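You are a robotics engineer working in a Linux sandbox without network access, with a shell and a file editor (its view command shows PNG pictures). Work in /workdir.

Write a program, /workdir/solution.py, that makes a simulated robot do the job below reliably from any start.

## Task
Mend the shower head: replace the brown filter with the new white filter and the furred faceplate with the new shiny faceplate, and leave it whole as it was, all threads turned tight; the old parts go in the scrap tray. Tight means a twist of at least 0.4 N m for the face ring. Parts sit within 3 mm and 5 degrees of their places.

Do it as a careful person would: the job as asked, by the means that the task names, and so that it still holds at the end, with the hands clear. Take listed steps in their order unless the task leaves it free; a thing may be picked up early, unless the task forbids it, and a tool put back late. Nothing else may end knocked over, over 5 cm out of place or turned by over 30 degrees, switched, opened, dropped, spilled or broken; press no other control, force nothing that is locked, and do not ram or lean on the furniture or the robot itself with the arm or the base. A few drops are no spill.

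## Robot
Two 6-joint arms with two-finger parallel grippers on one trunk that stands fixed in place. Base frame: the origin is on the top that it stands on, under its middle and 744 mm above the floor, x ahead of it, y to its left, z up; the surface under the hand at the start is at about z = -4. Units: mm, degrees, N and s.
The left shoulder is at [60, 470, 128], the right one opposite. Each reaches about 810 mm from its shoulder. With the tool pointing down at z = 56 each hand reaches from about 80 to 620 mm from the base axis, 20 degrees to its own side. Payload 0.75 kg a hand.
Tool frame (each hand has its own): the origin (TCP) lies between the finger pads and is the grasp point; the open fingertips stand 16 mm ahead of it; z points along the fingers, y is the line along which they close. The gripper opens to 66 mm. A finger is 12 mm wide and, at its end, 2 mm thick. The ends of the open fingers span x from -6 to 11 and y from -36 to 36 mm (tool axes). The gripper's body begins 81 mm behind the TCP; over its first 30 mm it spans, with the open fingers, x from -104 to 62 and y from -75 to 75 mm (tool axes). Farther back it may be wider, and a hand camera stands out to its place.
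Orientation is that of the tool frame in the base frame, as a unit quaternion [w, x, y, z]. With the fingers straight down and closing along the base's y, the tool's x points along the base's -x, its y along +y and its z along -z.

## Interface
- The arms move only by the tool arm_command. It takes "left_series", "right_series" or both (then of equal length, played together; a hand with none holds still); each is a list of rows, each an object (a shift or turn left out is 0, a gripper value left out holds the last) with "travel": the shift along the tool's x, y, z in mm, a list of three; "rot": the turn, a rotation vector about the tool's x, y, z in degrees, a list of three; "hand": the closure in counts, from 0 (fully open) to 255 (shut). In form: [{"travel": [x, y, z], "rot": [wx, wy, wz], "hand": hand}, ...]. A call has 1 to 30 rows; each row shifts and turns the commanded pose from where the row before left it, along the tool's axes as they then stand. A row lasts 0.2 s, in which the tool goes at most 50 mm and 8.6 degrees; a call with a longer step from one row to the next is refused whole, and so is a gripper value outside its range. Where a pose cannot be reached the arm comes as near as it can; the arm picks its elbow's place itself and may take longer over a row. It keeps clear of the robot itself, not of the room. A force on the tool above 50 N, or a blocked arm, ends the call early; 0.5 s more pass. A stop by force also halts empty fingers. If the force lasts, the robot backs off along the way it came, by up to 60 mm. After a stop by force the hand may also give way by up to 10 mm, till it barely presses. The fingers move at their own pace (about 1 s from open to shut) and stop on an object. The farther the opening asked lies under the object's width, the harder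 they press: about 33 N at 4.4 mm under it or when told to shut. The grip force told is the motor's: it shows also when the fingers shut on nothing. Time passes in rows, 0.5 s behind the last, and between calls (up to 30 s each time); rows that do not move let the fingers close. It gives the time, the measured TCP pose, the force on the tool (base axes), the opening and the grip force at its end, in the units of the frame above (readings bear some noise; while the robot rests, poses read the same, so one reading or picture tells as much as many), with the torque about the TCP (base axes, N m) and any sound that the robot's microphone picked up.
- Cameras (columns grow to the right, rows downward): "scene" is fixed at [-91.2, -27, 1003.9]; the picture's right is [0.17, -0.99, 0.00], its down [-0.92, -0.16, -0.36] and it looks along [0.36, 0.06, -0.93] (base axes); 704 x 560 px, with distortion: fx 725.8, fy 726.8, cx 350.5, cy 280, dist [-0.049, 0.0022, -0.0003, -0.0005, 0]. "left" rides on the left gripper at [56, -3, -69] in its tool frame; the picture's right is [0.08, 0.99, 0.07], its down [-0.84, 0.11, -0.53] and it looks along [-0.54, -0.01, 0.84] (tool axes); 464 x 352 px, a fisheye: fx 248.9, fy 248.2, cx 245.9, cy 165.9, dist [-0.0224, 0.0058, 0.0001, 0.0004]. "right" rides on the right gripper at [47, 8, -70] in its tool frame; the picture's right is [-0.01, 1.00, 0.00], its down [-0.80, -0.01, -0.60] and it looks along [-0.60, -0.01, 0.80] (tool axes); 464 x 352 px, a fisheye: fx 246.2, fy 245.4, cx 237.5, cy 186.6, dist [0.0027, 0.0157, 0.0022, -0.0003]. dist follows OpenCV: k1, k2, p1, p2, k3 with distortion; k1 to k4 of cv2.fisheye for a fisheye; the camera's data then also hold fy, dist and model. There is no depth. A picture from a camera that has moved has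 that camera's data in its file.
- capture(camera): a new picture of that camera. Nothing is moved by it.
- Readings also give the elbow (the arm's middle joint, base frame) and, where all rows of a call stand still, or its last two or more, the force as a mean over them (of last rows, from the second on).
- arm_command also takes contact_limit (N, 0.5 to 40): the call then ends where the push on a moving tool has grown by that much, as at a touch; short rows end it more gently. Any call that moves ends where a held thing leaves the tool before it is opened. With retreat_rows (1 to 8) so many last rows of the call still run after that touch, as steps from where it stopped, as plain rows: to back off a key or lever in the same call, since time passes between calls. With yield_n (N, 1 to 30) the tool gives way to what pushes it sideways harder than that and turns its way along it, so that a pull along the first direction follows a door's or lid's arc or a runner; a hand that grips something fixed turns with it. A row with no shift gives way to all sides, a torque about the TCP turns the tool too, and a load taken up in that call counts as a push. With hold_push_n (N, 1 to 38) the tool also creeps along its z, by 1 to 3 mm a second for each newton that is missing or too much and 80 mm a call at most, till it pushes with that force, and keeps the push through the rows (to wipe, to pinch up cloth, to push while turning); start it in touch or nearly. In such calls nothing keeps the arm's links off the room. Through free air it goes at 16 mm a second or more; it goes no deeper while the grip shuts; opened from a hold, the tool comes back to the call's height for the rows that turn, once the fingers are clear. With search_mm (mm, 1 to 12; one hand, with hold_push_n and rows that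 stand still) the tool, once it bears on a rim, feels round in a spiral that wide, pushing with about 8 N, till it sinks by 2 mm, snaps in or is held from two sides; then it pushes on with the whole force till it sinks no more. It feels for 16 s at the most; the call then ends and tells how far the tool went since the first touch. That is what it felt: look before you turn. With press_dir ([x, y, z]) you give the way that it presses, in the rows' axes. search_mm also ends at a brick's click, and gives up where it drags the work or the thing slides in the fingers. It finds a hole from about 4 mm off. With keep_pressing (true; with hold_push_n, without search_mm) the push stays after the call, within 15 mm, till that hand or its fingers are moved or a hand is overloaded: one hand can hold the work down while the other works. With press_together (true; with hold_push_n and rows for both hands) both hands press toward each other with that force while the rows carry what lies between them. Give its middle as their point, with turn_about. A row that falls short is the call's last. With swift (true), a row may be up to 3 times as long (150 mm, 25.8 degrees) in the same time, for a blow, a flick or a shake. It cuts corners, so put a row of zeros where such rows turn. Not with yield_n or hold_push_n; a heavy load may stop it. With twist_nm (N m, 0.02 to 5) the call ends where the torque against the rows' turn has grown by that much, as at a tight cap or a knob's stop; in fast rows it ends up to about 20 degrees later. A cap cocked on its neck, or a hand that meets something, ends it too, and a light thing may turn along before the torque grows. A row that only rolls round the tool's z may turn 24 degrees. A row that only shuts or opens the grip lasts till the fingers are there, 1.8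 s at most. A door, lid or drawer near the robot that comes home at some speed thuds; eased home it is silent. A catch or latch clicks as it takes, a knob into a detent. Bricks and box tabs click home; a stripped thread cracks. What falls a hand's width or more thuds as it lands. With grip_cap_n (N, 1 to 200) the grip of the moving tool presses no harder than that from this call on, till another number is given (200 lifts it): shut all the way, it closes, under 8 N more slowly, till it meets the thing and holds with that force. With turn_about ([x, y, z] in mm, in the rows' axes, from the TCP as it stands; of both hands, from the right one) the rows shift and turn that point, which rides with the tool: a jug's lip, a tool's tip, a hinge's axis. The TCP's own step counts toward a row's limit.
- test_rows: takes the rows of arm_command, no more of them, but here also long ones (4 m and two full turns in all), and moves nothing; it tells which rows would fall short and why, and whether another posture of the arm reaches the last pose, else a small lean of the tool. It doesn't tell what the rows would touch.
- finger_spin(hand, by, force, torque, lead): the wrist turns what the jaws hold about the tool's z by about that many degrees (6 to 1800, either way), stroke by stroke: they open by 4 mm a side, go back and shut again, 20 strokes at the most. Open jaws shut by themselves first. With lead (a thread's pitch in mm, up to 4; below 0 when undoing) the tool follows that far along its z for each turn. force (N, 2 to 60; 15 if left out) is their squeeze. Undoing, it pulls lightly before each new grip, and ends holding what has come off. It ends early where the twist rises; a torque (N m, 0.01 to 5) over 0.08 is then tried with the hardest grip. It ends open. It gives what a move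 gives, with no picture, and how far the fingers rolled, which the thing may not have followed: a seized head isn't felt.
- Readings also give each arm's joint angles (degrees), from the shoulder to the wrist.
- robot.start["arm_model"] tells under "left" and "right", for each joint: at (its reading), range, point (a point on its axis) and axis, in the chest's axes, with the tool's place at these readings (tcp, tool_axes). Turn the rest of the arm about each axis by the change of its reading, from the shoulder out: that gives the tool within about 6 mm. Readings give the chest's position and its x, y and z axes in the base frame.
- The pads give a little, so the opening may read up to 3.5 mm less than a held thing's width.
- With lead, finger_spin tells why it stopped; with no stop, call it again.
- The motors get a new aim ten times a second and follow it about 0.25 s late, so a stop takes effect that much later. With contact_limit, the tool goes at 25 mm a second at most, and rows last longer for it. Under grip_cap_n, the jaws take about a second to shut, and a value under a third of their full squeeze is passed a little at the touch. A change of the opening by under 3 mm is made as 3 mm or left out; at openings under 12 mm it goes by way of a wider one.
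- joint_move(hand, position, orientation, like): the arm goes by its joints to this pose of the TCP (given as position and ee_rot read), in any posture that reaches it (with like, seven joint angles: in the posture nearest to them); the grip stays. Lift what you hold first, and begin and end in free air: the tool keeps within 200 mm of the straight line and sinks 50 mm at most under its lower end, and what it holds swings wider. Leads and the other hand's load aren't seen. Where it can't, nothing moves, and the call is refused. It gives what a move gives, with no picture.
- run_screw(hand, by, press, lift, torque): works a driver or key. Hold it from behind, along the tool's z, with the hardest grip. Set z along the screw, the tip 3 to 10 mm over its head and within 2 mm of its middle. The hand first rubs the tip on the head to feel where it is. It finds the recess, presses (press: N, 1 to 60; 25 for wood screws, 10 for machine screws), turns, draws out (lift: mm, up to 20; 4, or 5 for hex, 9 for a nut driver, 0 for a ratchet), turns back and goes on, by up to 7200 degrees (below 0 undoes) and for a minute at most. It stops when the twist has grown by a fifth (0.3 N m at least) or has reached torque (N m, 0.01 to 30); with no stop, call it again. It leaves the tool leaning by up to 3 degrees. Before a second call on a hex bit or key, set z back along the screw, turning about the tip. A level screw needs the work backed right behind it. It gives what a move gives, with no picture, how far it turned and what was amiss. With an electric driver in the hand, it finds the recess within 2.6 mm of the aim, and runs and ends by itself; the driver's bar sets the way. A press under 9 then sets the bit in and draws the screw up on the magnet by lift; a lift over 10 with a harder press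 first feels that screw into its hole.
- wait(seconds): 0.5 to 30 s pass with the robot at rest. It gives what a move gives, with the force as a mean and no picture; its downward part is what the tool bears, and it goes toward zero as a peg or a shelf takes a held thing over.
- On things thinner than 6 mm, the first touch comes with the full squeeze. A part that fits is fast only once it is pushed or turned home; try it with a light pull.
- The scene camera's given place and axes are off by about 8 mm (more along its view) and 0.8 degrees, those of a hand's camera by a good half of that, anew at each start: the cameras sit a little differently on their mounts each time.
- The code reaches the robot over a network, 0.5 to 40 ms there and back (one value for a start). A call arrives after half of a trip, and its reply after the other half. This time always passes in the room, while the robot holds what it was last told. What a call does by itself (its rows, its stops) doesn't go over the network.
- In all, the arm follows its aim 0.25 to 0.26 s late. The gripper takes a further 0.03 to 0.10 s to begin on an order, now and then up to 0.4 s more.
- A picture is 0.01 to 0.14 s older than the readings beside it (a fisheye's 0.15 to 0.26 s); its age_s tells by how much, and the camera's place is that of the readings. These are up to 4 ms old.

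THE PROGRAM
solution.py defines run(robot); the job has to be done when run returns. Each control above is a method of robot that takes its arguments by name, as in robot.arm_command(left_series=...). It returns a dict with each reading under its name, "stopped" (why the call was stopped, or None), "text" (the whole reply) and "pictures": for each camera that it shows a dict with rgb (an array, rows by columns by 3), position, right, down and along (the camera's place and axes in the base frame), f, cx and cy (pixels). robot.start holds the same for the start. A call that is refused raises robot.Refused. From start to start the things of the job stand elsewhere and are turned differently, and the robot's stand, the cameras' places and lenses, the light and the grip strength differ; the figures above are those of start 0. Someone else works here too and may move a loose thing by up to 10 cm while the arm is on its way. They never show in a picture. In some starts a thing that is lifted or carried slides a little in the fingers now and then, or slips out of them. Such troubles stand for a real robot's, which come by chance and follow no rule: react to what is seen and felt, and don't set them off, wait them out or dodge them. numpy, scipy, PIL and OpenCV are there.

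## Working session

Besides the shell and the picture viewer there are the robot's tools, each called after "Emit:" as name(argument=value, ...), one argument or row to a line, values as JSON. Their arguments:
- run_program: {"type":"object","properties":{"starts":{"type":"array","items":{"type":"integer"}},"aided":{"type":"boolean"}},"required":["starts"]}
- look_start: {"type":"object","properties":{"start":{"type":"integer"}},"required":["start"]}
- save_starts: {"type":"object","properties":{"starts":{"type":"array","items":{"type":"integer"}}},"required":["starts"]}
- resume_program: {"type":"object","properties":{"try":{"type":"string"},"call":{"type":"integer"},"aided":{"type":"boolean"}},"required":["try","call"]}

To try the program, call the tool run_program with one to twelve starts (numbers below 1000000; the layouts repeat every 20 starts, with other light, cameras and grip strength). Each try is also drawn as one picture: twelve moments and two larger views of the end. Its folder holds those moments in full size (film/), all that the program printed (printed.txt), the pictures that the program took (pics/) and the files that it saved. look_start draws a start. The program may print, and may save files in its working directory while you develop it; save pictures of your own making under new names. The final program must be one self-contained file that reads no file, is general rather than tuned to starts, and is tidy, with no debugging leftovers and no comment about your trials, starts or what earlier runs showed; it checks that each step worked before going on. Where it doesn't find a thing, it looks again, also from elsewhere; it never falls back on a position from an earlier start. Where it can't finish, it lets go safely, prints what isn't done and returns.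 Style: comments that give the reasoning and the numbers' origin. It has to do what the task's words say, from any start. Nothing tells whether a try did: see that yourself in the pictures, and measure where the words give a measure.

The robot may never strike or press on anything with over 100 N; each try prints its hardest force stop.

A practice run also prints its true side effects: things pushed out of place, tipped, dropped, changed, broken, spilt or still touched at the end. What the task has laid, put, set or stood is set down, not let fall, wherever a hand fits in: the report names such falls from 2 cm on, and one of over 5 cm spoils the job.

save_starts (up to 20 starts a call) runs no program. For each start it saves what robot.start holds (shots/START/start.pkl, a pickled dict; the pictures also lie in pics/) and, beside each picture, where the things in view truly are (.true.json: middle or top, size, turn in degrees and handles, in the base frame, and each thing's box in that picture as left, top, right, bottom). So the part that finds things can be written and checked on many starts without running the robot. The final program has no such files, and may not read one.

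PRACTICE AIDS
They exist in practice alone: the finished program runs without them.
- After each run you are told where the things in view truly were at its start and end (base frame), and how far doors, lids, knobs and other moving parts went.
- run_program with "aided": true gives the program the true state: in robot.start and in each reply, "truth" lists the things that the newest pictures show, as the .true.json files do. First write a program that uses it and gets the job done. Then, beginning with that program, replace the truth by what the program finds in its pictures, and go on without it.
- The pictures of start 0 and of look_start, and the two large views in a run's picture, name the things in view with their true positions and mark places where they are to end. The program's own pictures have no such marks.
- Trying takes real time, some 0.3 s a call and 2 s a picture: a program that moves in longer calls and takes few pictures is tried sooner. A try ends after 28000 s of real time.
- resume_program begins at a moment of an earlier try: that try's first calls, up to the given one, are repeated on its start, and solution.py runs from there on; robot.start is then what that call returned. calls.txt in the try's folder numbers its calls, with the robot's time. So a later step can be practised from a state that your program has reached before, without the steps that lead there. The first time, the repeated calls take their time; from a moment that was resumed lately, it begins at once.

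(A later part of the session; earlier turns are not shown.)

```bash
cd /workdir && ls && wc -l src/*.py solution.py && cat src/p0.py src/p2.py
```

```text
dev
dr.sh
lg.sh
mk.sh
pics
runs
shots
sm.sh
solution.py
src
src_plain
src_v1
src_v2
start0
v
    83 src/p0.py
   318 src/p1.py
   487 src/p2.py
    75 src/p3.py
   492 src/p4.py
   595 src/p5.py
  2008 solution.py
  4058 total
"""Mend the shower head: new filter, new faceplate, face ring tight, old parts in the scrap tray.

The head stands face up in the socket of a stand that is screwed to the top. The socket keeps it from turning, but not
from lifting. The filter is a friction fit in the body, the faceplate lies loose over the filter's end, and the face
ring screws down on the faceplate's flange.

The parts fit within about a millimetre, while the arms' readings are off by several. So everything is steered by the
hand cameras: models of the parts are fitted to the edges in their pictures, and the stand serves as the target by
which both arms are calibrated.

Units are mm, degrees, N and N m. A pose is a 4 x 4 matrix, in the base frame unless its name says otherwise.
"""
from contextlib import suppress
from itertools import product
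from typing import NamedTuple

import cv2
import numpy as np
from scipy import ndimage
from scipy.optimize import least_squares
from scipy.spatial import cKDTree
from scipy.spatial.transform import Rotation

inv = np.linalg.inv
norm = np.linalg.norm
UP = np.array([0.0, 0.0, 1.0])
FINGERS_DOWN = np.diag([-1.0, 1.0, -1.0])


# ======== Geometry


def rot(vector):
    """Rotation matrix of a rotation vector in degrees."""
    return cv2.Rodrigues(np.radians(np.asarray(vector, float)))[0]


def rotvec(matrix):
    """Rotation vector, in degrees, of a rotation matrix."""
    return np.degrees(Rotation.from_matrix(matrix).as_rotvec())


def frame(axes=np.eye(3), origin=(0, 0, 0)):
    pose = np.eye(4)
    pose[:3, :3], pose[:3, 3] = axes, origin
    return pose


def shift(vector):
    return frame(origin=vector)


def nudge(six):
    """Pose of a shift and a rotation vector."""
    return frame(rot(six[3:6]), six[:3])


def apply(pose, points):
    return np.asarray(points, float) @ pose[:3, :3].T + pose[:3, 3]


def apart(goal, pose):
    """Shift and turn, in base axes, that lead from pose to goal."""
    return np.r_[goal[:3, 3] - pose[:3, 3], rotvec(goal[:3, :3] @ pose[:3, :3].T)]


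def unit(vector):
    return vector / (norm(vector, axis=-1, keepdims=True) + 1e-12)


def bearing(vector):
    """Direction of a vector as seen from above."""
    return np.degrees(np.arctan2(vector[1], vector[0]))


def tilt(pose):
    """Angle between a pose's z and the vertical."""
    return np.degrees(np.arccos(np.clip(pose[2, 2], -1, 1)))


def eased(count):
    """Shares of a way in so many steps, slow at both ends."""
    return (1 - np.cos(np.pi * np.arange(1, count + 1) / count)) / 2


# ======== Pictures


def camera_pose(data):
    axes = np.transpose([data["right"], data["down"], data["along"]])
    return frame(Rotation.from_matrix(axes).as_matrix(), data["position"])


def sample(image, pixels, how=cv2.INTER_CUBIC):
    pixels = np.asarray(pixels, np.float32)
    return cv2.remap(image, pixels[..., 0], pixels[..., 1], how, borderMode=cv2.BORDER_REPLICATE)


def ramp(value, zero, one):
    """A soft threshold that is 0 at zero and 1 at one."""
    return np.clip((value - zero) / (one - zero), 0, 1)


# One finger in the tool's frame, with y counted from its pad, as measured in the hand cameras' pictures: the three
# sharp edges round its tip, and a polygon that covers all that the camera sees of it.
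FINGER_EDGES = np.array([[[12.85, 13.9, -12], [7.3, 1.68, 16]],
                         [[7.3, 0.09, 16], [-2.55, 0.03, 16]],
                         [[-2.55, 0.03, 16], [-15.43, 3.6, -20]]])
FINGER_SHADOW = np.array([[22, 75, -40], [17, 25, -27], [14.5, 17.5, -20], [7.3, 1.7, 16], [7.3, 0, 16], [-2.6, 0, 16],
                          [-37, 9.5, -80], [-37, 75, -80]])


class Picture:
    """A picture with its camera's pose and lens, and a map from 0 to 1 for each colour that matters (tones)."""

    def __init__(self, data):
        self.pose = camera_pose(data)
        self.focal = np.array([data["f"], data.get("fy", data["f"])])
        self.centre = np.array([data["cx"], data["cy"]])
        self.dist = np.r_[data.get("dist", []), np.zeros(5)]
        self.fisheye = data.get("model") == "fisheye"
        rgb = np.asarray(data["rgb"], np.float32)
        self.rgb = rgb  # dev
        # Pixels that tell nothing about the things: the border, and later the fingers.
        self.blind = np.ones(rgb.shape[:2], np.uint8)
        self.blind[3:-3, 3:-3] = 0
        # The top is grey and fills most of the view (of a hand camera, the upper half). Dividing by its colour takes
        # out brightness and colour cast, so the levels below are relative to the top, which is 1.
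        some = rgb[:len(rgb) // 2 if self.fisheye else None].reshape(-1, 3)[::7]
        greyish = some[(some.min(1) > 50) & (some.max(1) < 225) & (np.ptp(some, axis=1) < 0.25 * some.max(1))]
        self.colour = rgb / (np.median(greyish, axis=0) if len(greyish) > 100 else np.float32(128))
        red, green, blue = np.moveaxis(self.colour, 2, 0)
        self.light = self.colour.mean(2)
        bluish = (blue - red) / (blue + red + 0.2)
        reddish = (red - green) / (red + green + 0.2)
        # Each ramp runs from the colour of what is around a thing to the thing's own.
        self.tones = {
            "navy": ramp(bluish, 0, 0.2),
            "steel": ramp(bluish, 0.2, 0),
            "black": ramp(self.colour.max(2), 0.8, 0.4),
            "dark": ramp(self.colour.max(2), 1.0, 0.1),
            "cream": (ramp(red, 0.5, 1.3) + ramp(bluish, 0, -0.06)) / 2 * ramp(reddish, 0.16, 0.08),
            "blue": ramp(bluish, 0.15, 0.4) * ramp(blue, 0.4, 1.0),
            "red": ramp(reddish, 0.2, 0.35),
            "brown": ramp((green - blue) / (green + blue + 0.2), 0.11, 0.25) * ramp(reddish, 0.35, 0.25),
        }
        # Chrome has no colour of its own. It shows as colourless, not dark, and full of sharp changes of light.
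        steep = ndimage.gaussian_gradient_magnitude(np.log(self.light + 0.2), 0.8)
        plain = ramp(np.abs(bluish), 0.2, 0.1) * ramp(np.abs(reddish), 0.2, 0.1)
        self.tones["speckled"] = ramp(ndimage.maximum_filter(steep, 3), 0.025, 0.06) * plain * ramp(
            ndimage.median_filter(self.light, 5), 0.35, 0.55)

    def pixels(self, points):
        """Pixels of points given in the camera's frame (OpenCV's two lens models)."""
        x, y, z = np.moveaxis(np.asarray(points, float), -1, 0)
        k = self.dist
        if self.fisheye:
            radius = np.hypot(x, y) + 1e-9
            angle = np.arctan2(radius, z)
            a2 = np.minimum(angle, 1.5) ** 2
            gain = angle * (1 + a2 * (k[0] + a2 * (k[1] + a2 * (k[2] + a2 * k[3])))) / radius
            u, v = x * gain, y * gain
        else:
            x, y = x / np.maximum(z, 1e-3), y / np.maximum(z, 1e-3)
            r2 = np.minimum(x * x + y * y, 2)
            gain = 1 + r2 * (k[0] + r2 * (k[1] + r2 * k[4]))
            u = x * gain + 2 * k[2] * x * y + k[3] * (r2 + 2 * x * x)
            v = y * gain + k[2] * (r2 + 2 * y * y) + 2 * k[3] * x * y
        return np.stack([u, v], -1) * self.focal + self.centre

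    def project(self, points):
        """Pixels of points given in the base frame."""
        return self.pixels(apply(inv(self.pose), points))

    def shows(self, pixels):
        last = np.array(self.blind.shape[::-1]) - 1
        column, row = np.moveaxis(np.clip(pixels, 0, last).round().astype(int), -1, 0)
        return self.blind[row, column] == 0

    def plan_view(self, image, z):
        """An image of this camera, redrawn on GRID as if all that it shows lay at the height z."""
        pixels = self.project(GRID + UP * z)
        return sample(image, pixels, cv2.INTER_LINEAR) * self.shows(pixels)

    def shadow(self, cloud):
        """Mask of what a cloud of points, some 10 mm apart, covers."""
        mask = np.zeros(self.blind.shape, np.uint8)
        points = apply(inv(self.pose), cloud)
        points = points[points[:, 2] > 20]
        for (column, row), distance in zip(self.pixels(points), norm(points, axis=1)):
            cv2.circle(mask, (int(column), int(row)), int(9 * self.focal[0] / distance) + 1, 1, -1)
        return mask

    def mask_fingers(self, tool, width):
        """Mark the fingers as blind; tool is the tool's pose in the camera's frame."""
        for side in (-1, 1):
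            corners = (FINGER_SHADOW + [0, width / 2, 0]) * [1, side, 1]
            border = np.vstack([np.linspace(a, b, 12) for a, b in zip(corners, np.roll(corners, -1, 0))])
            polygon = self.pixels(apply(tool, border)).round().astype(np.int32)
            cv2.fillPoly(self.blind, [polygon], 1)
            cv2.polylines(self.blind, [polygon], True, 1, 7)

    def dark_spots(self, near, within, radius):
        """Centres of the dark spots of about this radius that lie within so many pixels of near."""
        depth = ndimage.gaussian_laplace(self.light, max(radius, 0.8)) * max(radius, 0.8) ** 2
        deepest = (depth == ndimage.maximum_filter(depth, 3)) & (depth > 0.06) & (self.blind == 0)
        row, column = np.nonzero(deepest)
        spots = np.c_[column, row].astype(float)
        # A parabola through three neighbours gives the fraction of a pixel.
        for axis, (down, right) in enumerate(((0, 1), (1, 0))):
            before, at, after = (depth[row + i * down, column + i * right] for i in (-1, 0, 1))
            spots[:, axis] += 0.5 * (before - after) / (before - 2 * at + after - 1e-9)
        return spots[norm(spots - near, axis=1) < within]

    def edges(self, pixels, normals, tones, reach):
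        """Look along each outward normal for an edge within reach pixels. Gives the edges and which were found.

        Where the tone is known it has to fall off outward. That tells a thing's own edge from its shadow's.
        """
        offsets = np.arange(-reach - 2, reach + 2.1, 0.5)
        lines = pixels[:, None] + normals[:, None] * offsets[:, None]

        def slope(image, chosen, blur):
            return 2 * ndimage.gaussian_filter1d(sample(image, lines[chosen]), blur, axis=1, order=1, mode="nearest")

        score = norm(slope(self.colour, slice(None), 1.4), axis=2)
        for tone in set(tones) & set(self.tones):
            chosen = tones == tone
            score[chosen] = np.sqrt(score[chosen] * np.maximum(-slope(self.tones[tone], chosen, 3), 0))
        peak = (score == ndimage.maximum_filter1d(score, 3, axis=1)) & (np.abs(offsets) <= reach)
        rows = np.arange(len(pixels))
        # Of two edges of like strength, the nearer one wins.
        best = np.clip((score * peak * np.exp(-0.35 * (offsets / reach) ** 2)).argmax(1), 1, len(offsets) - 2)
        before, at, after = (score[rows, best + i] for i in (-1, 0, 1))
        offset = offsets[best] + 0.5 * np.clip(0.5 * (before - after) / (before - 2 * at + after - 1e-9), -1, 1)
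        return pixels + normals * offset[:, None], peak[rows, best] & (at > 0.03)


# ======== Models of the things, and how they are fitted to a picture


def circle(radius, z, count, centre=(0, 0)):
    """Points of a level circle and its tangents."""
    angle = np.arange(count) * 2 * np.pi / count
    cos, sin, zero = np.cos(angle), np.sin(angle), np.zeros(count)
    return np.c_[centre[0] + radius * cos, centre[1] + radius * sin, zero + z], np.c_[-sin, cos, zero]


class Drum(NamedTuple):
    """An upright cylinder. Without a tone it shows no outline, but still hides what is behind it."""

    radius: float
    low: float
    high: float
    tone: str = ""
    centre: tuple = (0, 0)

    def raised(self, height):
        return self._replace(low=self.low + height, high=self.high + height)

    def outline(self, eye):
        """Points and tangents of the silhouette, all running the same way round it."""
        points, tangents = circle(self.radius, 0, int(2 * self.radius) + 2, self.centre)
        toward = eye[:2] - self.centre
        near = (points[:, :2] - self.centre) @ toward > self.radius ** 2
        top, bottom = near != (eye[2] > self.high), near == (eye[2] > self.low)
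        tangents *= np.where(near, 1, -1)[:, None]
        points = np.vstack([points[top] + UP * self.high, points[bottom] + UP * self.low])
        tangents = np.vstack([-tangents[top], tangents[bottom]])
        if norm(toward) > 1.1 * self.radius:
            for side in (-1, 1):
                angle = np.radians(bearing(toward)) + side * np.arccos(self.radius / norm(toward))
                x, y = self.centre + self.radius * np.array([np.cos(angle), np.sin(angle)])
                flank = np.array([[x, y, z] for z in np.arange(self.low + 2, self.high - 2, 3.5)]).reshape(-1, 3)
                points, tangents = np.vstack([points, flank]), np.vstack([tangents, 0 * flank + side * UP])
        return points, tangents

    def hides(self, points, eye, margin):
        """Which points lie behind the cylinder, with its radius widened by margin."""
        ray, start = eye - points, points[:, :2] - self.centre
        ends = (np.array([[self.low], [self.high]]) - points[:, 2]) / (ray[:, 2] + 1e-9)
        enter, leave = np.maximum(ends.min(0), 0), np.minimum(ends.max(0), 1)
        nearest = np.clip(-(start * ray[:, :2]).sum(1) / ((ray[:, :2] ** 2).sum(1) + 1e-9), enter, leave)
        return (leave > enter + 1e-4) & (norm(start + nearest[:, None] * ray[:, :2], axis=1) < self.radius + margin)


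class Bore(NamedTuple):
    """A hole along the axis, given by the circles at its two ends."""

    low_radius: float
    low: float
    high_radius: float
    high: float
    tone: str

    def outline(self, eye):
        """The nearer circle, and what is seen through it of the farther one."""
        ends, found = [(self.low_radius, self.low), (self.high_radius, self.high)], []
        for (radius, z), (other_radius, other_z) in (ends, ends[::-1]):
            points, tangents = circle(radius, z, int(2 * radius) + 2)
            crossing = points + (eye - points) * (other_z - z) / (eye[2] - z + 1e-9)
            through = norm(crossing[:, :2], axis=1) < other_radius
            shown = through | ((eye[2] - z) * (z - other_z) > 0)
            found.append((points[shown], (tangents * np.where(through == (eye[2] > z), -1, 1)[:, None])[shown]))
        return [np.vstack(column) for column in zip(*found)]

    def hides(self, points, eye, margin):
        return np.zeros(len(points), bool)


class Slab(NamedTuple):
    """A flat box on the top."""

    half_x: float
    half_y: float
    high: float
    tone: str

    def outline(self, eye):
        points, tangents = [], []
        for out in np.array([[1, 0], [0, 1], [-1, 0], [0, -1]]):
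            along = np.array([-out[1], out[0]])
            z = 0 if eye[:2] @ out > np.abs(out) @ self[:2] else self.high
            points += [[*((out + along * share) * self[:2]), z] for share in np.linspace(-0.92, 0.92, 20)]
            tangents += [[*along, 0]] * 20
        return np.array(points), np.array(tangents)

    def hides(self, points, eye, margin):
        return np.zeros(len(points), bool)


class Shape:
    """A thing made of pieces. It counts as seen where the share `enough` of its outline meets edges."""

    def __init__(self, *pieces, enough=0.5):
        self.pieces, self.enough = pieces, enough
        self.height = max(piece.high for piece in pieces)

    def under(self, other, height):
        """This shape with another one on it."""
        return Shape(*self.pieces, *(piece.raised(height) for piece in other.pieces if isinstance(piece, Drum)))

    def hides(self, points, eye):
        return np.any([piece.hides(points, eye, 1.5) for piece in self.pieces], axis=0)

    def outline(self, eye):
        """Points, tangents and tones of what shows of the pieces' outlines."""
        found = []
        for piece in self.pieces:
            if piece.tone:
                points, tangents = piece.outline(eye)
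                hidden = np.zeros(len(points), bool)
                for other in self.pieces:
                    if other is not piece and not isinstance(piece, Bore):
                        hidden |= other.hides(points, eye, 1.0 if isinstance(piece, Slab) else -0.1)
                    # In front of a piece of the same tone there is no edge to be seen either.
                    if other.tone == piece.tone and isinstance(piece, Drum) and other.high == piece.low:
                        hidden |= other.hides(points, 2 * points - eye, -0.1)
                found.append((points[~hidden], tangents[~hidden], np.full((~hidden).sum(), piece.tone)))
        return [np.concatenate(column) for column in zip(*found)]

    def match(self, picture, placed, reach, covered):
        """Pair the outline with edges. Gives model points, normals, edge pixels and how many were looked for."""
        points, tangents, tones = self.outline(apply(inv(placed), picture.pose[:3, 3]))
        pixels = picture.project(apply(placed, points))
        along = unit(picture.project(apply(placed, points + 0.1 * tangents)) - pixels)
        keep = picture.shows(pixels) & ~covered(apply(placed, points))
        if not keep.any():
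            return points[:0], pixels[:0], pixels[:0], 0
        normals = along[keep] @ [[0, 1], [-1, 0]]
        targets, found = picture.edges(pixels[keep], normals, tones[keep], reach)
        return points[keep][found], normals[found], targets[found], keep.sum()


class Fingers(Shape):
    """The fingertips, in the tool's frame."""

    height = 0

    def __init__(self, width):
        self.width = width

    def outline(self, eye):
        points, tangents = [], []
        for side in (-1, 1):
            for (a, b), count in zip((FINGER_EDGES + [0, self.width / 2, 0]) * [1, side, 1], (16, 8, 16)):
                points += [a + share * (b - a) for share in np.linspace(0.12, 0.88, count)]
                tangents += [side * unit(b - a)] * count
        return np.array(points), np.array(tangents), np.full(len(points), "black")


class Perforated(Shape):
    """The shiny faceplate. Its outline mirrors the room, so the holes are used whenever they face up."""

    # 37 holes: one in the middle, and rings of 6, 12 and 18 that lie 4.95 mm apart.
    HOLES = np.vstack([circle(4.95 * ring, 20, max(1, 6 * ring))[0] for ring in range(4)])

    def match(self, picture, placed, reach, covered):
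        if placed[2, 2] < 0.5:
            return super().match(picture, placed, reach, covered)
        holes = self.HOLES
        pixels = picture.project(apply(placed, holes))
        spacing = norm(pixels[1:7] - pixels[0], axis=1).mean()
        spots = picture.dark_spots(pixels[0], 3.5 * spacing + reach, spacing / 7)
        if len(spots) < 10:
            return holes[:0], pixels[:0], pixels[:0], 0
        # Try each spot as the middle hole, in each turn of the pattern, which repeats after 60 degrees.
        tree, best = cKDTree(spots), -1
        slides = np.vstack([[0, 0], spots[norm(spots - pixels[0], axis=1) < 1.5 * reach] - pixels[0]])
        for turn in range(0, 60, 2):
            turned = self.HOLES @ rot(UP * turn).T
            tried = picture.project(apply(placed, turned)) + slides[:, None]
            scores = np.exp(-(4 * tree.query(tried)[0] / spacing) ** 2).sum(1)
            if scores.max() > best:
                best, holes, pixels = scores.max(), turned, tried[scores.argmax()]
        shown = picture.shows(pixels) & ~covered(apply(placed, holes))
        distance, nearest = tree.query(pixels)
        found = shown & (distance < 0.4 * spacing)
        # A hole fixes both column and row, so it counts as two edges.
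        return (np.repeat(holes[found], 2, 0), np.tile(np.eye(2), (found.sum(), 1)),
                np.repeat(spots[nearest[found]], 2, 0), 2 * shown.sum())


class Sighting(NamedTuple):
    """A fitted pose, with the share and the count of the model's points that lie within a pixel of an edge."""

    pose: np.ndarray
    share: float
    count: int

    @property
    def score(self):
        """Points that fit, less half of those that do not."""
        return self.count * (1.5 - 0.5 / max(self.share, 0.1))


def fit(picture, shape, guess, size, spread, reach=8, cover=(), axes=np.eye(3)):
    """Move a shape from guess till its outline lies on the picture's edges.

    spread tells how far off the guess may be: three shifts and three turns, along the given axes. It settles what one
    picture cannot tell. The search for edges narrows from reach to 2 pixels, and stray edges get little weight.
    cover lists shapes, with their poses, that may stand in front.
    """
    pivot, scale = frame(axes, apply(guess, UP * shape.height * size)), np.diag([size, size, size, 1])
    eye = picture.pose[:3, 3]

    def posed(x):
        return pivot @ nudge(x) @ inv(pivot) @ guess

    def covered(points):
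        hidden = np.zeros(len(points), bool)
        for other, pose in cover:
            hidden |= other.hides(apply(inv(pose @ scale), points), apply(inv(pose @ scale), eye))
        return hidden

    def misses(x):
        return ((picture.project(apply(posed(x) @ scale, points)) - targets) * normals).sum(1)

    x, prior = np.zeros(6), np.diag(np.asarray(spread, float) ** -2)
    reaches = [r for r in (30, 20, 13, 8, 5, 3) if r <= reach] + [2, 2]
    for reach in reaches:
        points, normals, targets, expected = shape.match(picture, posed(x) @ scale, reach, covered)
        if len(points) < 8:
            return Sighting(guess, 0.0, 0)
        for softness in (reach / 2, reach / 3, reach / 4, reach / 4):
            miss = misses(x)
            jacobian = np.transpose([(misses(x + 0.01 * e) - miss) / 0.01 for e in np.eye(6)])
            weighted = jacobian.T / (1 + (miss / softness) ** 2) / (reach / 2) ** 2
            x = x - np.linalg.solve(weighted @ jacobian + prior, weighted @ miss + prior @ x)
    count = int((np.abs(misses(x)) < 1).sum())
    DRAW(picture, apply(posed(x) @ scale, points), targets, count / expected, posed(x), size)
    return Sighting(posed(x), count / expected, count)


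# The things at size 1, as measured in the hand cameras' pictures; z runs up from each one's underside. They all share
# one scale, which is found in the calibration. The stand has a plate, four screws, a socket and the head's body in it.
STAND = Shape(Slab(39.9, 59.8, 8, "navy"),
              *(Drum(4.58, 8, 11.5, "steel", (x, y)) for x in (-28, 28) for y in (-47.8, 47.8)),
              Drum(27, 8, 26), Drum(25, 50, 93.65))
RING = Shape(Drum(28.45, 0, 16, "dark"), Bore(25.2, 3, 21.4, 16, "dark"), enough=0.4)
OLD_PLATE = Shape(Drum(24.5, 0, 2.5, "cream"), Drum(20.7, 2.5, 20, "cream"))
NEW_PLATE = Perforated(Drum(24.6, 0, 2.5, "any"), Drum(20.8, 2.5, 20, "any"), Bore(18.5, 0, 0, 1, "any"), enough=0.87)
NEW_FILTER = Shape(Drum(16.55, 0, 3, "blue"), Drum(16.2, 3, 42.3), Drum(16.55, 42.3, 54.3, "blue"))
OLD_FILTER = Shape(Drum(16.55, 0, 54.3, "brown"))
# Heights over the top: the body's rim, on which the faceplate lies, and the undersides of the seated ring and filter.
RIM, RING_SEAT, FILTER_SEAT = 93.65, 84.55, 53.5
OLD_HEAD = STAND.under(RING, RING_SEAT).under(Shape(Drum(20.8, 6.9, 20, "cream")), RIM)


# ======== Rough search in plan views of the top

CELL = 2.5
GRID = np.stack(np.meshgrid(np.arange(-90, 620, CELL), np.arange(-520, 520, CELL), [0], indexing="ij"), -1)[:, :, 0]
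# Where a loose part is looked for: the top within the arms' reach, without their feet and the camera mast's.
WORKTOP = ((np.abs(GRID[..., 0] - 230) < 260) & (np.abs(GRID[..., 1]) < np.where(GRID[..., 0] < 175, 362, 460))
           & (norm(GRID, axis=2) > 65))
# How much of a part's area has its tone: when it is in plain view, and at the least when it is half hidden.
PLAIN, FAINT = 0.4, 0.14


def disc_mean(view, outer, inner=-1):
    """Mean of a plan view over a disc or a ring about each cell."""
    distance = CELL * norm(np.mgrid[-24:25, -24:25], axis=0)
    kernel = ((distance <= outer) & (distance > inner)).astype(np.float32)
    mean = cv2.filter2D(view.astype(np.float32), -1, kernel / kernel.sum(), borderType=cv2.BORDER_CONSTANT)
    return np.maximum(mean, 0)


def peaks(score, least):
    """Up to four places with the best scores, a part's width apart."""
    found = []
    while score.max() > least and len(found) < 4:
        found.append(GRID[np.unravel_index(score.argmax(), score.shape)])
        DBG(score.max())
        score = score * (norm(GRID - found[-1], axis=2) > 50)
    return found


def largest_patch(mask):
    labels, count = ndimage.label(ndimage.binary_opening(mask, iterations=2))
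    return labels == 1 + np.bincount(labels.ravel(), minlength=2)[1:].argmax()


def spot_heads(picture, table):
    """Places with a cream face in a black ring over a navy plate, each at its own height."""
    cream, black, navy = (picture.plan_view(picture.tones[tone], table + z)
                          for tone, z in (("cream", 113), ("black", 98), ("navy", 8)))
    score = disc_mean(cream, 16) * disc_mean(black, 29, 22) * disc_mean(navy, 60, 30) * (norm(GRID, axis=2) > 90)
    return [spot + UP * table for spot in peaks(score, 0.04)]


def red_cells(picture, table):
    """The tray's footprint: red at the heights of both its floor and its rim, whatever the slant of the view."""
    return np.all([picture.plan_view(picture.tones["red"], table + z) > 0.5 for z in (6, 28)], axis=0)


def spot_tray(picture, table):
    """The tray's pose (x along its length) and its half length and width, or None."""
    cells = GRID[largest_patch(red_cells(picture, table))]
    if len(cells) < 1000:  # a third of the tray
        return None
    centre, (length, width), yaw = cv2.minAreaRect(cells[:, :2].astype(np.float32))
    return frame(rot(UP * (yaw + 90 * (width > length))), [*centre, table]), np.sort([length, width])[::-1] / 2


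def spot_leaflet(picture, table):
    """A cloud of points on the leaflet that stands behind the work, or None. It is known as printed white paper."""
    red, green, blue = (picture.plan_view(picture.colour[..., i], table) for i in range(3))
    printed = (disc_mean(picture.plan_view(picture.tones["speckled"], table), 55) > 0.13) & (GRID[..., 0] > 280)
    white = np.percentile((red * printed)[GRID[..., 0] > 350], 98)
    paper = printed & (np.minimum(red, 1.08 * green) > max(0.85 * white, 1.15)) & (blue < 1.03 * red)
    paper = ndimage.binary_closing(ndimage.binary_opening(paper), iterations=3)
    labels = ndimage.label(paper)[0]
    cells = GRID[paper & (np.bincount(labels.ravel())[labels] > 450)]
    if len(cells) < 1000:
        return None

    def at_front(yaw):
        depth = cells @ rot(UP * yaw)[:, 0]
        return (depth < depth.min() + 15).sum()

    # Only its near edge truly lies on the top. From there it leans back over its base by 0.72 mm for each mm of height.
    axes = rot(UP * max(range(-40, 41), key=at_front))
    depth, across, _ = (cells @ axes).T
    foot = across[depth < depth.min() + 40]
    # It is about 400 mm wide. What is not seen of that may be at either end.
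    margin = max(10, 400 - np.ptp(foot))
    return apply(frame(axes, UP * table), [[depth.min() + 0.72 * rise, y, z] for rise in range(0, 300, 10)
                                           for y in np.arange(foot.min() - margin, foot.max() + margin, 10)
                                           for z in (0, rise)])
```

```bash
cd /workdir && cat src/p1.py
```

```text
# ======== The arms


class Trouble(Exception):
    """A step did not work."""


class Arm:
    """One arm, with a model of how its soft joints lag behind their command.

    There are three poses of the tool: `command` is what the robot was last told, `told` is what it reads, and `pose` is
    where the tool is taken to be, which is the reading with the joints' calibrated offsets (bias).
    """

    JOINTS = [0, 1, 3, 4, 5, 6]  # the third of the seven readings is no joint
    # For each joint, from the difference between commanded and read angles:
    STIFFNESS = np.array([0.75, 4.45, 3.75, 0.35, 1.3, 0.18])  # N m for a degree of lag
    FRICTION = np.array([0.29, 0.05, 0.48, 0.13, 0.1, 0.37])  # degrees of lag against the way it last moved
    SAG = np.array([0, 0.23, -0.55, 0.03, 0, 0])  # degrees of steady lag
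    DROOP = np.array([0, 0.158, 0, 0, 0.12, 0])  # lag under the arm's weight, for each mm that a degree lifts the tool

    def __init__(self, robot, side):
        self.robot, self.side = robot, side
        model = robot.start["arm_model"][side]
        chest = np.array(robot.start["chest position"])
        self.q_model = np.array(model["at"])[self.JOINTS]
        self.limits = np.array(model["range"])[self.JOINTS]
        self.points = np.array(model["point"])[self.JOINTS] + chest
        self.axes = unit(np.array(model["axis"])[self.JOINTS])
        tool_axes = Rotation.from_matrix(np.transpose(model["tool_axes"])).as_matrix()
        self.tool_model = frame(tool_axes, model["tcp"] + chest)
        self.shoulder = self.points[1]
        self.bias = np.zeros(6)
        self.load = None
        self.sag, self.friction = self.SAG.copy(), self.FRICTION.copy()
        self.read(robot.start)
        self.command = self.told
        # The camera's pose in the tool's frame: as calibrated, and as the robot tells it.
        self.mount = inv(self.told) @ camera_pose(robot.start["pictures"][side])
        self.told_mount = self.mount

    def chain(self, q):
        """Tool pose and Jacobian (per degree) at the joint angles q."""
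        link, axes, points = np.eye(4), [], []
        for axis, point, turn in zip(self.axes, self.points, q - self.q_model):
            axes.append(link[:3, :3] @ axis)
            points.append(apply(link, point))
            turned = rot(axis * turn)
            link = link @ frame(turned, point - turned @ point)
        pose = link @ self.tool_model
        return pose, np.hstack([np.radians(np.cross(axes, pose[:3, 3] - points)), axes]).T

    def forward(self, q):
        return self.chain(q)[0]

    def inverse(self, goal, seed):
        """Joint angles near seed that reach goal, or None."""
        q = np.array(seed, float)
        for _ in range(25):
            pose, jacobian = self.chain(q)
            miss = apart(goal, pose)
            if np.abs(miss).max() < 1e-3:
                return q
            step = np.linalg.lstsq(jacobian, miss, rcond=None)[0]
            q += step * min(1, 20 / np.abs(step).max())
        return None

    def solve(self, goal, bend=26):
        """Joint angles for goal with the elbow up and the wrist not flipped, or None.

        They stay 7 degrees off their limits, and the elbow stays bent: a stretched arm cannot make small corrections.
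        """
        out = goal[:3, 3] - 200 * goal[:3, 2] - self.shoulder
        q = np.array([bearing(out) * self.axes[0, 2], 20, 70, 0, 90, 0])
        q[5] = rotvec(self.forward(q)[:3, :3].T @ goal[:3, :3])[2] * (self.axes[5] @ self.tool_model[:3, 2])
        q = self.inverse(goal, q)
        if q is not None:
            if np.cos(np.radians(q[3])) < 0:
                q[3:] = q[3:] * [1, -1, 1] + [180, 0, 180]
            q = self.inverse(goal, (q + 180) % 360 - 180)
        if q is None or (q < self.limits[:, 0] + 7).any() or (q > self.limits[:, 1] - 7).any() or q[2] < bend:
            return None
        return q

    def stance(self, position, lean=0.0, turn=0.0):
        """Tool pose with the fingers down, leaning by lean along a heading that is turn off the arm's own."""
        heading = bearing(position - self.shoulder) + turn
        return frame(rot(UP * heading) @ rot([0, -lean, 0]) @ FINGERS_DOWN, position)

    def within_reach(self, pose):
        """Joint angles for a pose in free air, with the least lean that brings it within reach."""
        across = unit(np.cross(pose[:3, 3] - self.shoulder, UP))
        for lean in sorted(range(-45, 61, 3), key=abs):
            q = self.solve(frame(rot(across * lean) @ pose[:3, :3], pose[:3, 3]))
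            if q is not None:
                return q
        raise Trouble(f"the {self.side} arm cannot reach {pose[:3, 3].round()}")

    def read(self, reply):
        self.reply = reply
        w, x, y, z = reply[self.side + "_ee_rot"]
        self.told = frame(Rotation.from_quat([x, y, z, w]).as_matrix(), reply[self.side + "_position"])
        # The angles are rounded to 0.1 degrees, which is a millimetre at the tool. The pose gives them more finely.
        angles = np.array(reply[self.side + "_joint angles"])[self.JOINTS]
        solved = self.inverse(self.told, angles)
        self.motors = angles if solved is None else solved
        self.width = reply[self.side + "_grip_width"]
        self.force = np.array(reply.get(self.side + "_mean force", reply[self.side + "_wrist_force"]))
        self.twist = -np.dot(reply[self.side + "_torque"], self.told[:3, 2])

    @property
    def q(self):
        return self.motors + self.bias

    @property
    def pose(self):
        return self.forward(self.q)

    def lag(self):
        """How far each joint is behind its command."""
        aim = self.inverse(self.command, self.motors)
        return np.zeros(6) if aim is None else aim - self.motors

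    def lead(self, q, sense):
        """How far to command each joint beyond q so that it stops at q; sense is the way it moves."""
        droop = self.DROOP * self.chain(q)[1][2]
        return self.sag + droop + sense * np.maximum(self.friction + np.abs(droop) / 2, 0.05)

    def strain(self, q, force):
        """The lag of the joints with which the tool exerts this force."""
        return force @ np.degrees(self.chain(q)[1][:3]) / 1000 / self.STIFFNESS

    def regain_command(self):
        """Rows count from the commanded pose, which cannot be read. A move to where the tool is makes it known."""
        orientation, angles = self.reply[self.side + "_ee_rot"], self.reply[self.side + "_joint angles"]
        # Right next to the robot's body that is refused, but a little higher it goes.
        for rise in (0, 10, 30, 60):
            with suppress(self.robot.Refused):
                self.command = shift(UP * rise) @ self.told
                self.read(self.robot.joint_move(hand=self.side, position=self.command[:3, 3].tolist(),
                                                orientation=orientation, like=angles))
                return
        raise Trouble(f"the {self.side} arm is stuck")

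    def play(self, poses, opening=None, rest=2, **options):
        """Command these poses, then rest for some rows. Gives False if a torque stop ended the move."""
        rows = []
        for pose in poses:
            way = apart(pose, self.command)
            # A row may be 50 mm and 8.6 degrees long.
            for remaining in range(int(max(norm(way[:3]) / 45, norm(way[3:]) / 8.3)) + 1, 0, -1):
                step = inv(self.command) @ pose
                travel, turn = (step[:3, 3] / remaining).round(1), (rotvec(step[:3, :3]) / remaining).round(2)
                rows.append({"travel": travel.tolist(), "rot": turn.tolist()})
                self.command = self.command @ frame(rot(turn), travel)
        rows += [{"travel": [0, 0, 0]} for _ in range(rest)]
        if opening is not None:
            rows[0]["hand"] = int(np.clip(round(255 * (1 - opening / 66)), 0, 255))
        for chunk in np.array_split(rows, (len(rows) + 29) // 30):
            self.read(self.robot.arm_command(**{self.side + "_series": list(chunk)}, **options))
            stopped = self.reply["stopped"]
            if self.load and self.width < 8:
                raise Trouble(f"the {self.load.name} has left the fingers")
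            if stopped and "torque grew" in stopped:
                self.regain_command()
                return False
            if stopped or "out of reach" in self.reply["text"]:
                raise Trouble(stopped or f"the {self.side} arm fell short of its way")
        return True

    def follow(self, path, free=True, boost=0.0, newtons=0.0):
        """Move through a path of joint angles, leading each joint by its lag, and press down with newtons.

        In free air, what the move falls short by improves the model of the lag.
        """
        aim, sense, run, poses = self.q, np.zeros(6), np.zeros(6), []
        for q in path:
            move = np.where(np.abs(q - aim) > 0.03, q - aim, 0)
            run = np.where(move * sense < 0, 0, run) + np.abs(move)
            aim, sense = aim + move, np.where(move, np.sign(move), sense)
            ahead = self.lead(aim, sense) + sense * boost + self.strain(aim, UP * -newtons)
            poses.append(self.forward(aim - self.bias + ahead))
        self.play(poses)
        if free:
            short = np.clip(aim - self.q, -0.4, 0.4) * (run > 1)
            self.sag += 0.25 * short
            self.friction += 0.1 * short * sense

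    def swing(self, q_goal):
        """A long move by the joints. The shoulder lifts where the tool would dip on the way."""
        miss = apart(self.forward(q_goal), self.pose)
        count = int(max(norm(miss[:3]) / 22, norm(miss[3:]) / 5, np.abs(q_goal - self.q).max() / 5)) + 2
        path = self.q + np.outer(eased(count), q_goal - self.q)
        for q, share in zip(path, eased(count)):
            pose, jacobian = self.chain(q)
            sag = max(self.pose[2, 3] + share * miss[2] - pose[2, 3], 0)
            q[1] += sag / jacobian[2, 1]
        self.follow(path)

    def trace(self, poses, **options):
        """Move the tool through these poses."""
        path = [self.q]
        for pose in poses:
            path.append(self.inverse(pose, path[-1]))
            if path[-1] is None:
                raise Trouble(f"the {self.side} arm cannot reach {pose[:3, 3].round()}")
        self.follow(path[1:], **options)

    def glide(self, goal, step=6, **options):
        """Move the tool along a straight line, by step mm a row on average."""
        pose = self.pose
        miss = apart(goal, pose)
        shares = eased(int(max(norm(miss[:3]) / step, norm(miss[3:]) / 5)) + 2)
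        self.trace([frame(rot(miss[3:] * share) @ pose[:3, :3], pose[:3, 3] + miss[:3] * share) for share in shares],
                   **options)

    def settle(self, goal, across=0.5, height=1.0):
        """Bring the tool within these distances of goal, or after many corrections within a few times as much.

        Each joint that moves sticks again a little off its aim, so as few are moved as will do. A joint that falls
        short gets more lead (boost) the next time it goes that way.
        """
        allowed, boosts = np.array([across, across, height, 1.0, 1.0, 3.0]), np.zeros((2, 6))

        def worst(miss):
            return max(norm(miss[:2]), np.abs(miss[2:]).max())

        for i in range(24):
            before = self.q
            pose, jacobian = self.chain(before)
            miss, jacobian = apart(goal, pose) / allowed, jacobian / allowed[:, None]
            if worst(miss) < max(1, i / 6):
                if i > 9: LOG('   settle', i, apart(goal, self.pose))  # dev
                return
            for joints in ([0], [4], [1], [0, 4], [3, 4], [0, 1, 4], [0, 2, 4], [0, 1, 2, 4], list(range(6))):
                step = np.zeros(6)
                step[joints] = np.linalg.lstsq(jacobian[:, joints], miss, rcond=None)[0]
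                if worst(miss - jacobian @ step) < 0.75:
                    break
            way = (step > 0).astype(int), np.arange(6)
            self.follow([before + step], boost=boosts[way])
            short = (before + step - self.q) * np.sign(step)
            boosts[way] = np.clip(boosts[way] + np.clip(short / 2, -0.2, 0.1), -0.3, 0.8)
        raise Trouble(f"the {self.side} hand does not get to its place")

    def feel_down(self, goal, slack):
        """Lower the tool to goal; where it is held up by more than slack, circle ever wider till it sinks."""
        self.glide(goal, step=3, free=False)
        for radius in (1.5, 3):
            height = self.pose[2, 3] - goal[2, 3]
            if height > slack:
                self.trace([shift(point) @ goal for point in circle(radius, height - 4.5, 27)[0]], free=False)
                self.glide(goal, step=3, free=False)
                LOG('  orbit', radius, height, apart(self.pose, goal)[:3])
        return self.pose[2, 3] - goal[2, 3] < slack

    def push_down(self, goal):
        """Push the tool straight down toward goal, harder whenever it stalls; tells how far above it stays."""
        newtons, height = 0, self.pose[2, 3] - goal[2, 3]
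        while height > 2 and newtons < 25:
            self.glide(shift(UP * max(height - 6, -2)) @ goal, step=3, free=False, newtons=newtons)
            before, height = height, self.pose[2, 3] - goal[2, 3]
            LOG('  push', newtons, apart(self.pose, goal)[:3], self.force[2])
            newtons += 3 * (height > before - 3)
        self.press(0)
        return height

    def correct(self, offset):
        """Change the joints' offsets so that the tool is taken to lie so much farther."""
        self.bias = self.bias + np.linalg.lstsq(self.chain(self.q)[1], np.r_[offset, 0, 0, 0], rcond=1e-3)[0]

    def press(self, newtons, aside=0.0):
        """Press down, and along the vector aside, where the tool is. With 0, the arm is relaxed."""
        strain = self.strain(self.q, aside - UP * newtons)
        before, after = self.lag(), self.lead(self.q, np.sign(strain) * [0, 1, 0, 0, 0, 0]) + strain
        count = int(2 * np.abs(after - before).max()) + 2
        self.play([self.forward(self.motors + before + share * (after - before)) for share in eased(count)])

    def roll(self, degrees, pace, lead=0.0, twist=None):
        """Turn about the tool's z, by pace degrees a row, along a thread of this lead.

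        Gives False if the torque against the turn grew by twist before the end.
        """
        count = int(abs(degrees) / pace) + 1
        step = np.array([0, 0, lead * degrees / 360, 0, 0, degrees]) / count
        options = {"twist_nm": twist} if twist else {}
        for rows in np.array_split(range(count), (count + 27) // 28):
            if not self.play([self.command @ nudge(step * (i + 1)) for i in range(len(rows))], **options):
                return False
            if twist:
                # Each call counts the growth anew, so take off what has built up beyond the wrist's own friction,
                # which is 0.2 N m at most.
                options["twist_nm"] = float(twist - max(np.sign(degrees) * self.twist - 0.2, 0))
                if options["twist_nm"] < 0.15:
                    return False
        return True

    def grip(self, opening, **options):
        """Set the opening, and give the fingers their time: they move by about 12 mm a row."""
        if abs(opening - self.width) > 1:
            self.play([], opening=opening, rest=int(abs(opening - self.width) / 12) + 4, **options)

    def shut(self):
        """Meet the thing gently, so that it can centre itself between the pads, and then squeeze fully."""
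        self.grip(0, grip_cap_n=10)
        self.grip(0, grip_cap_n=200)

    def look(self):
        """A picture from this hand's camera, with the camera's calibrated pose."""
        picture = Picture(self.robot.capture(camera=self.side)["pictures"][self.side])
        motors = self.inverse(picture.pose @ inv(self.told_mount), self.motors)
        if motors is not None:
            self.motors = motors
        picture.pose = self.pose @ self.mount
        picture.mask_fingers(inv(self.mount), self.width)
        return picture
```

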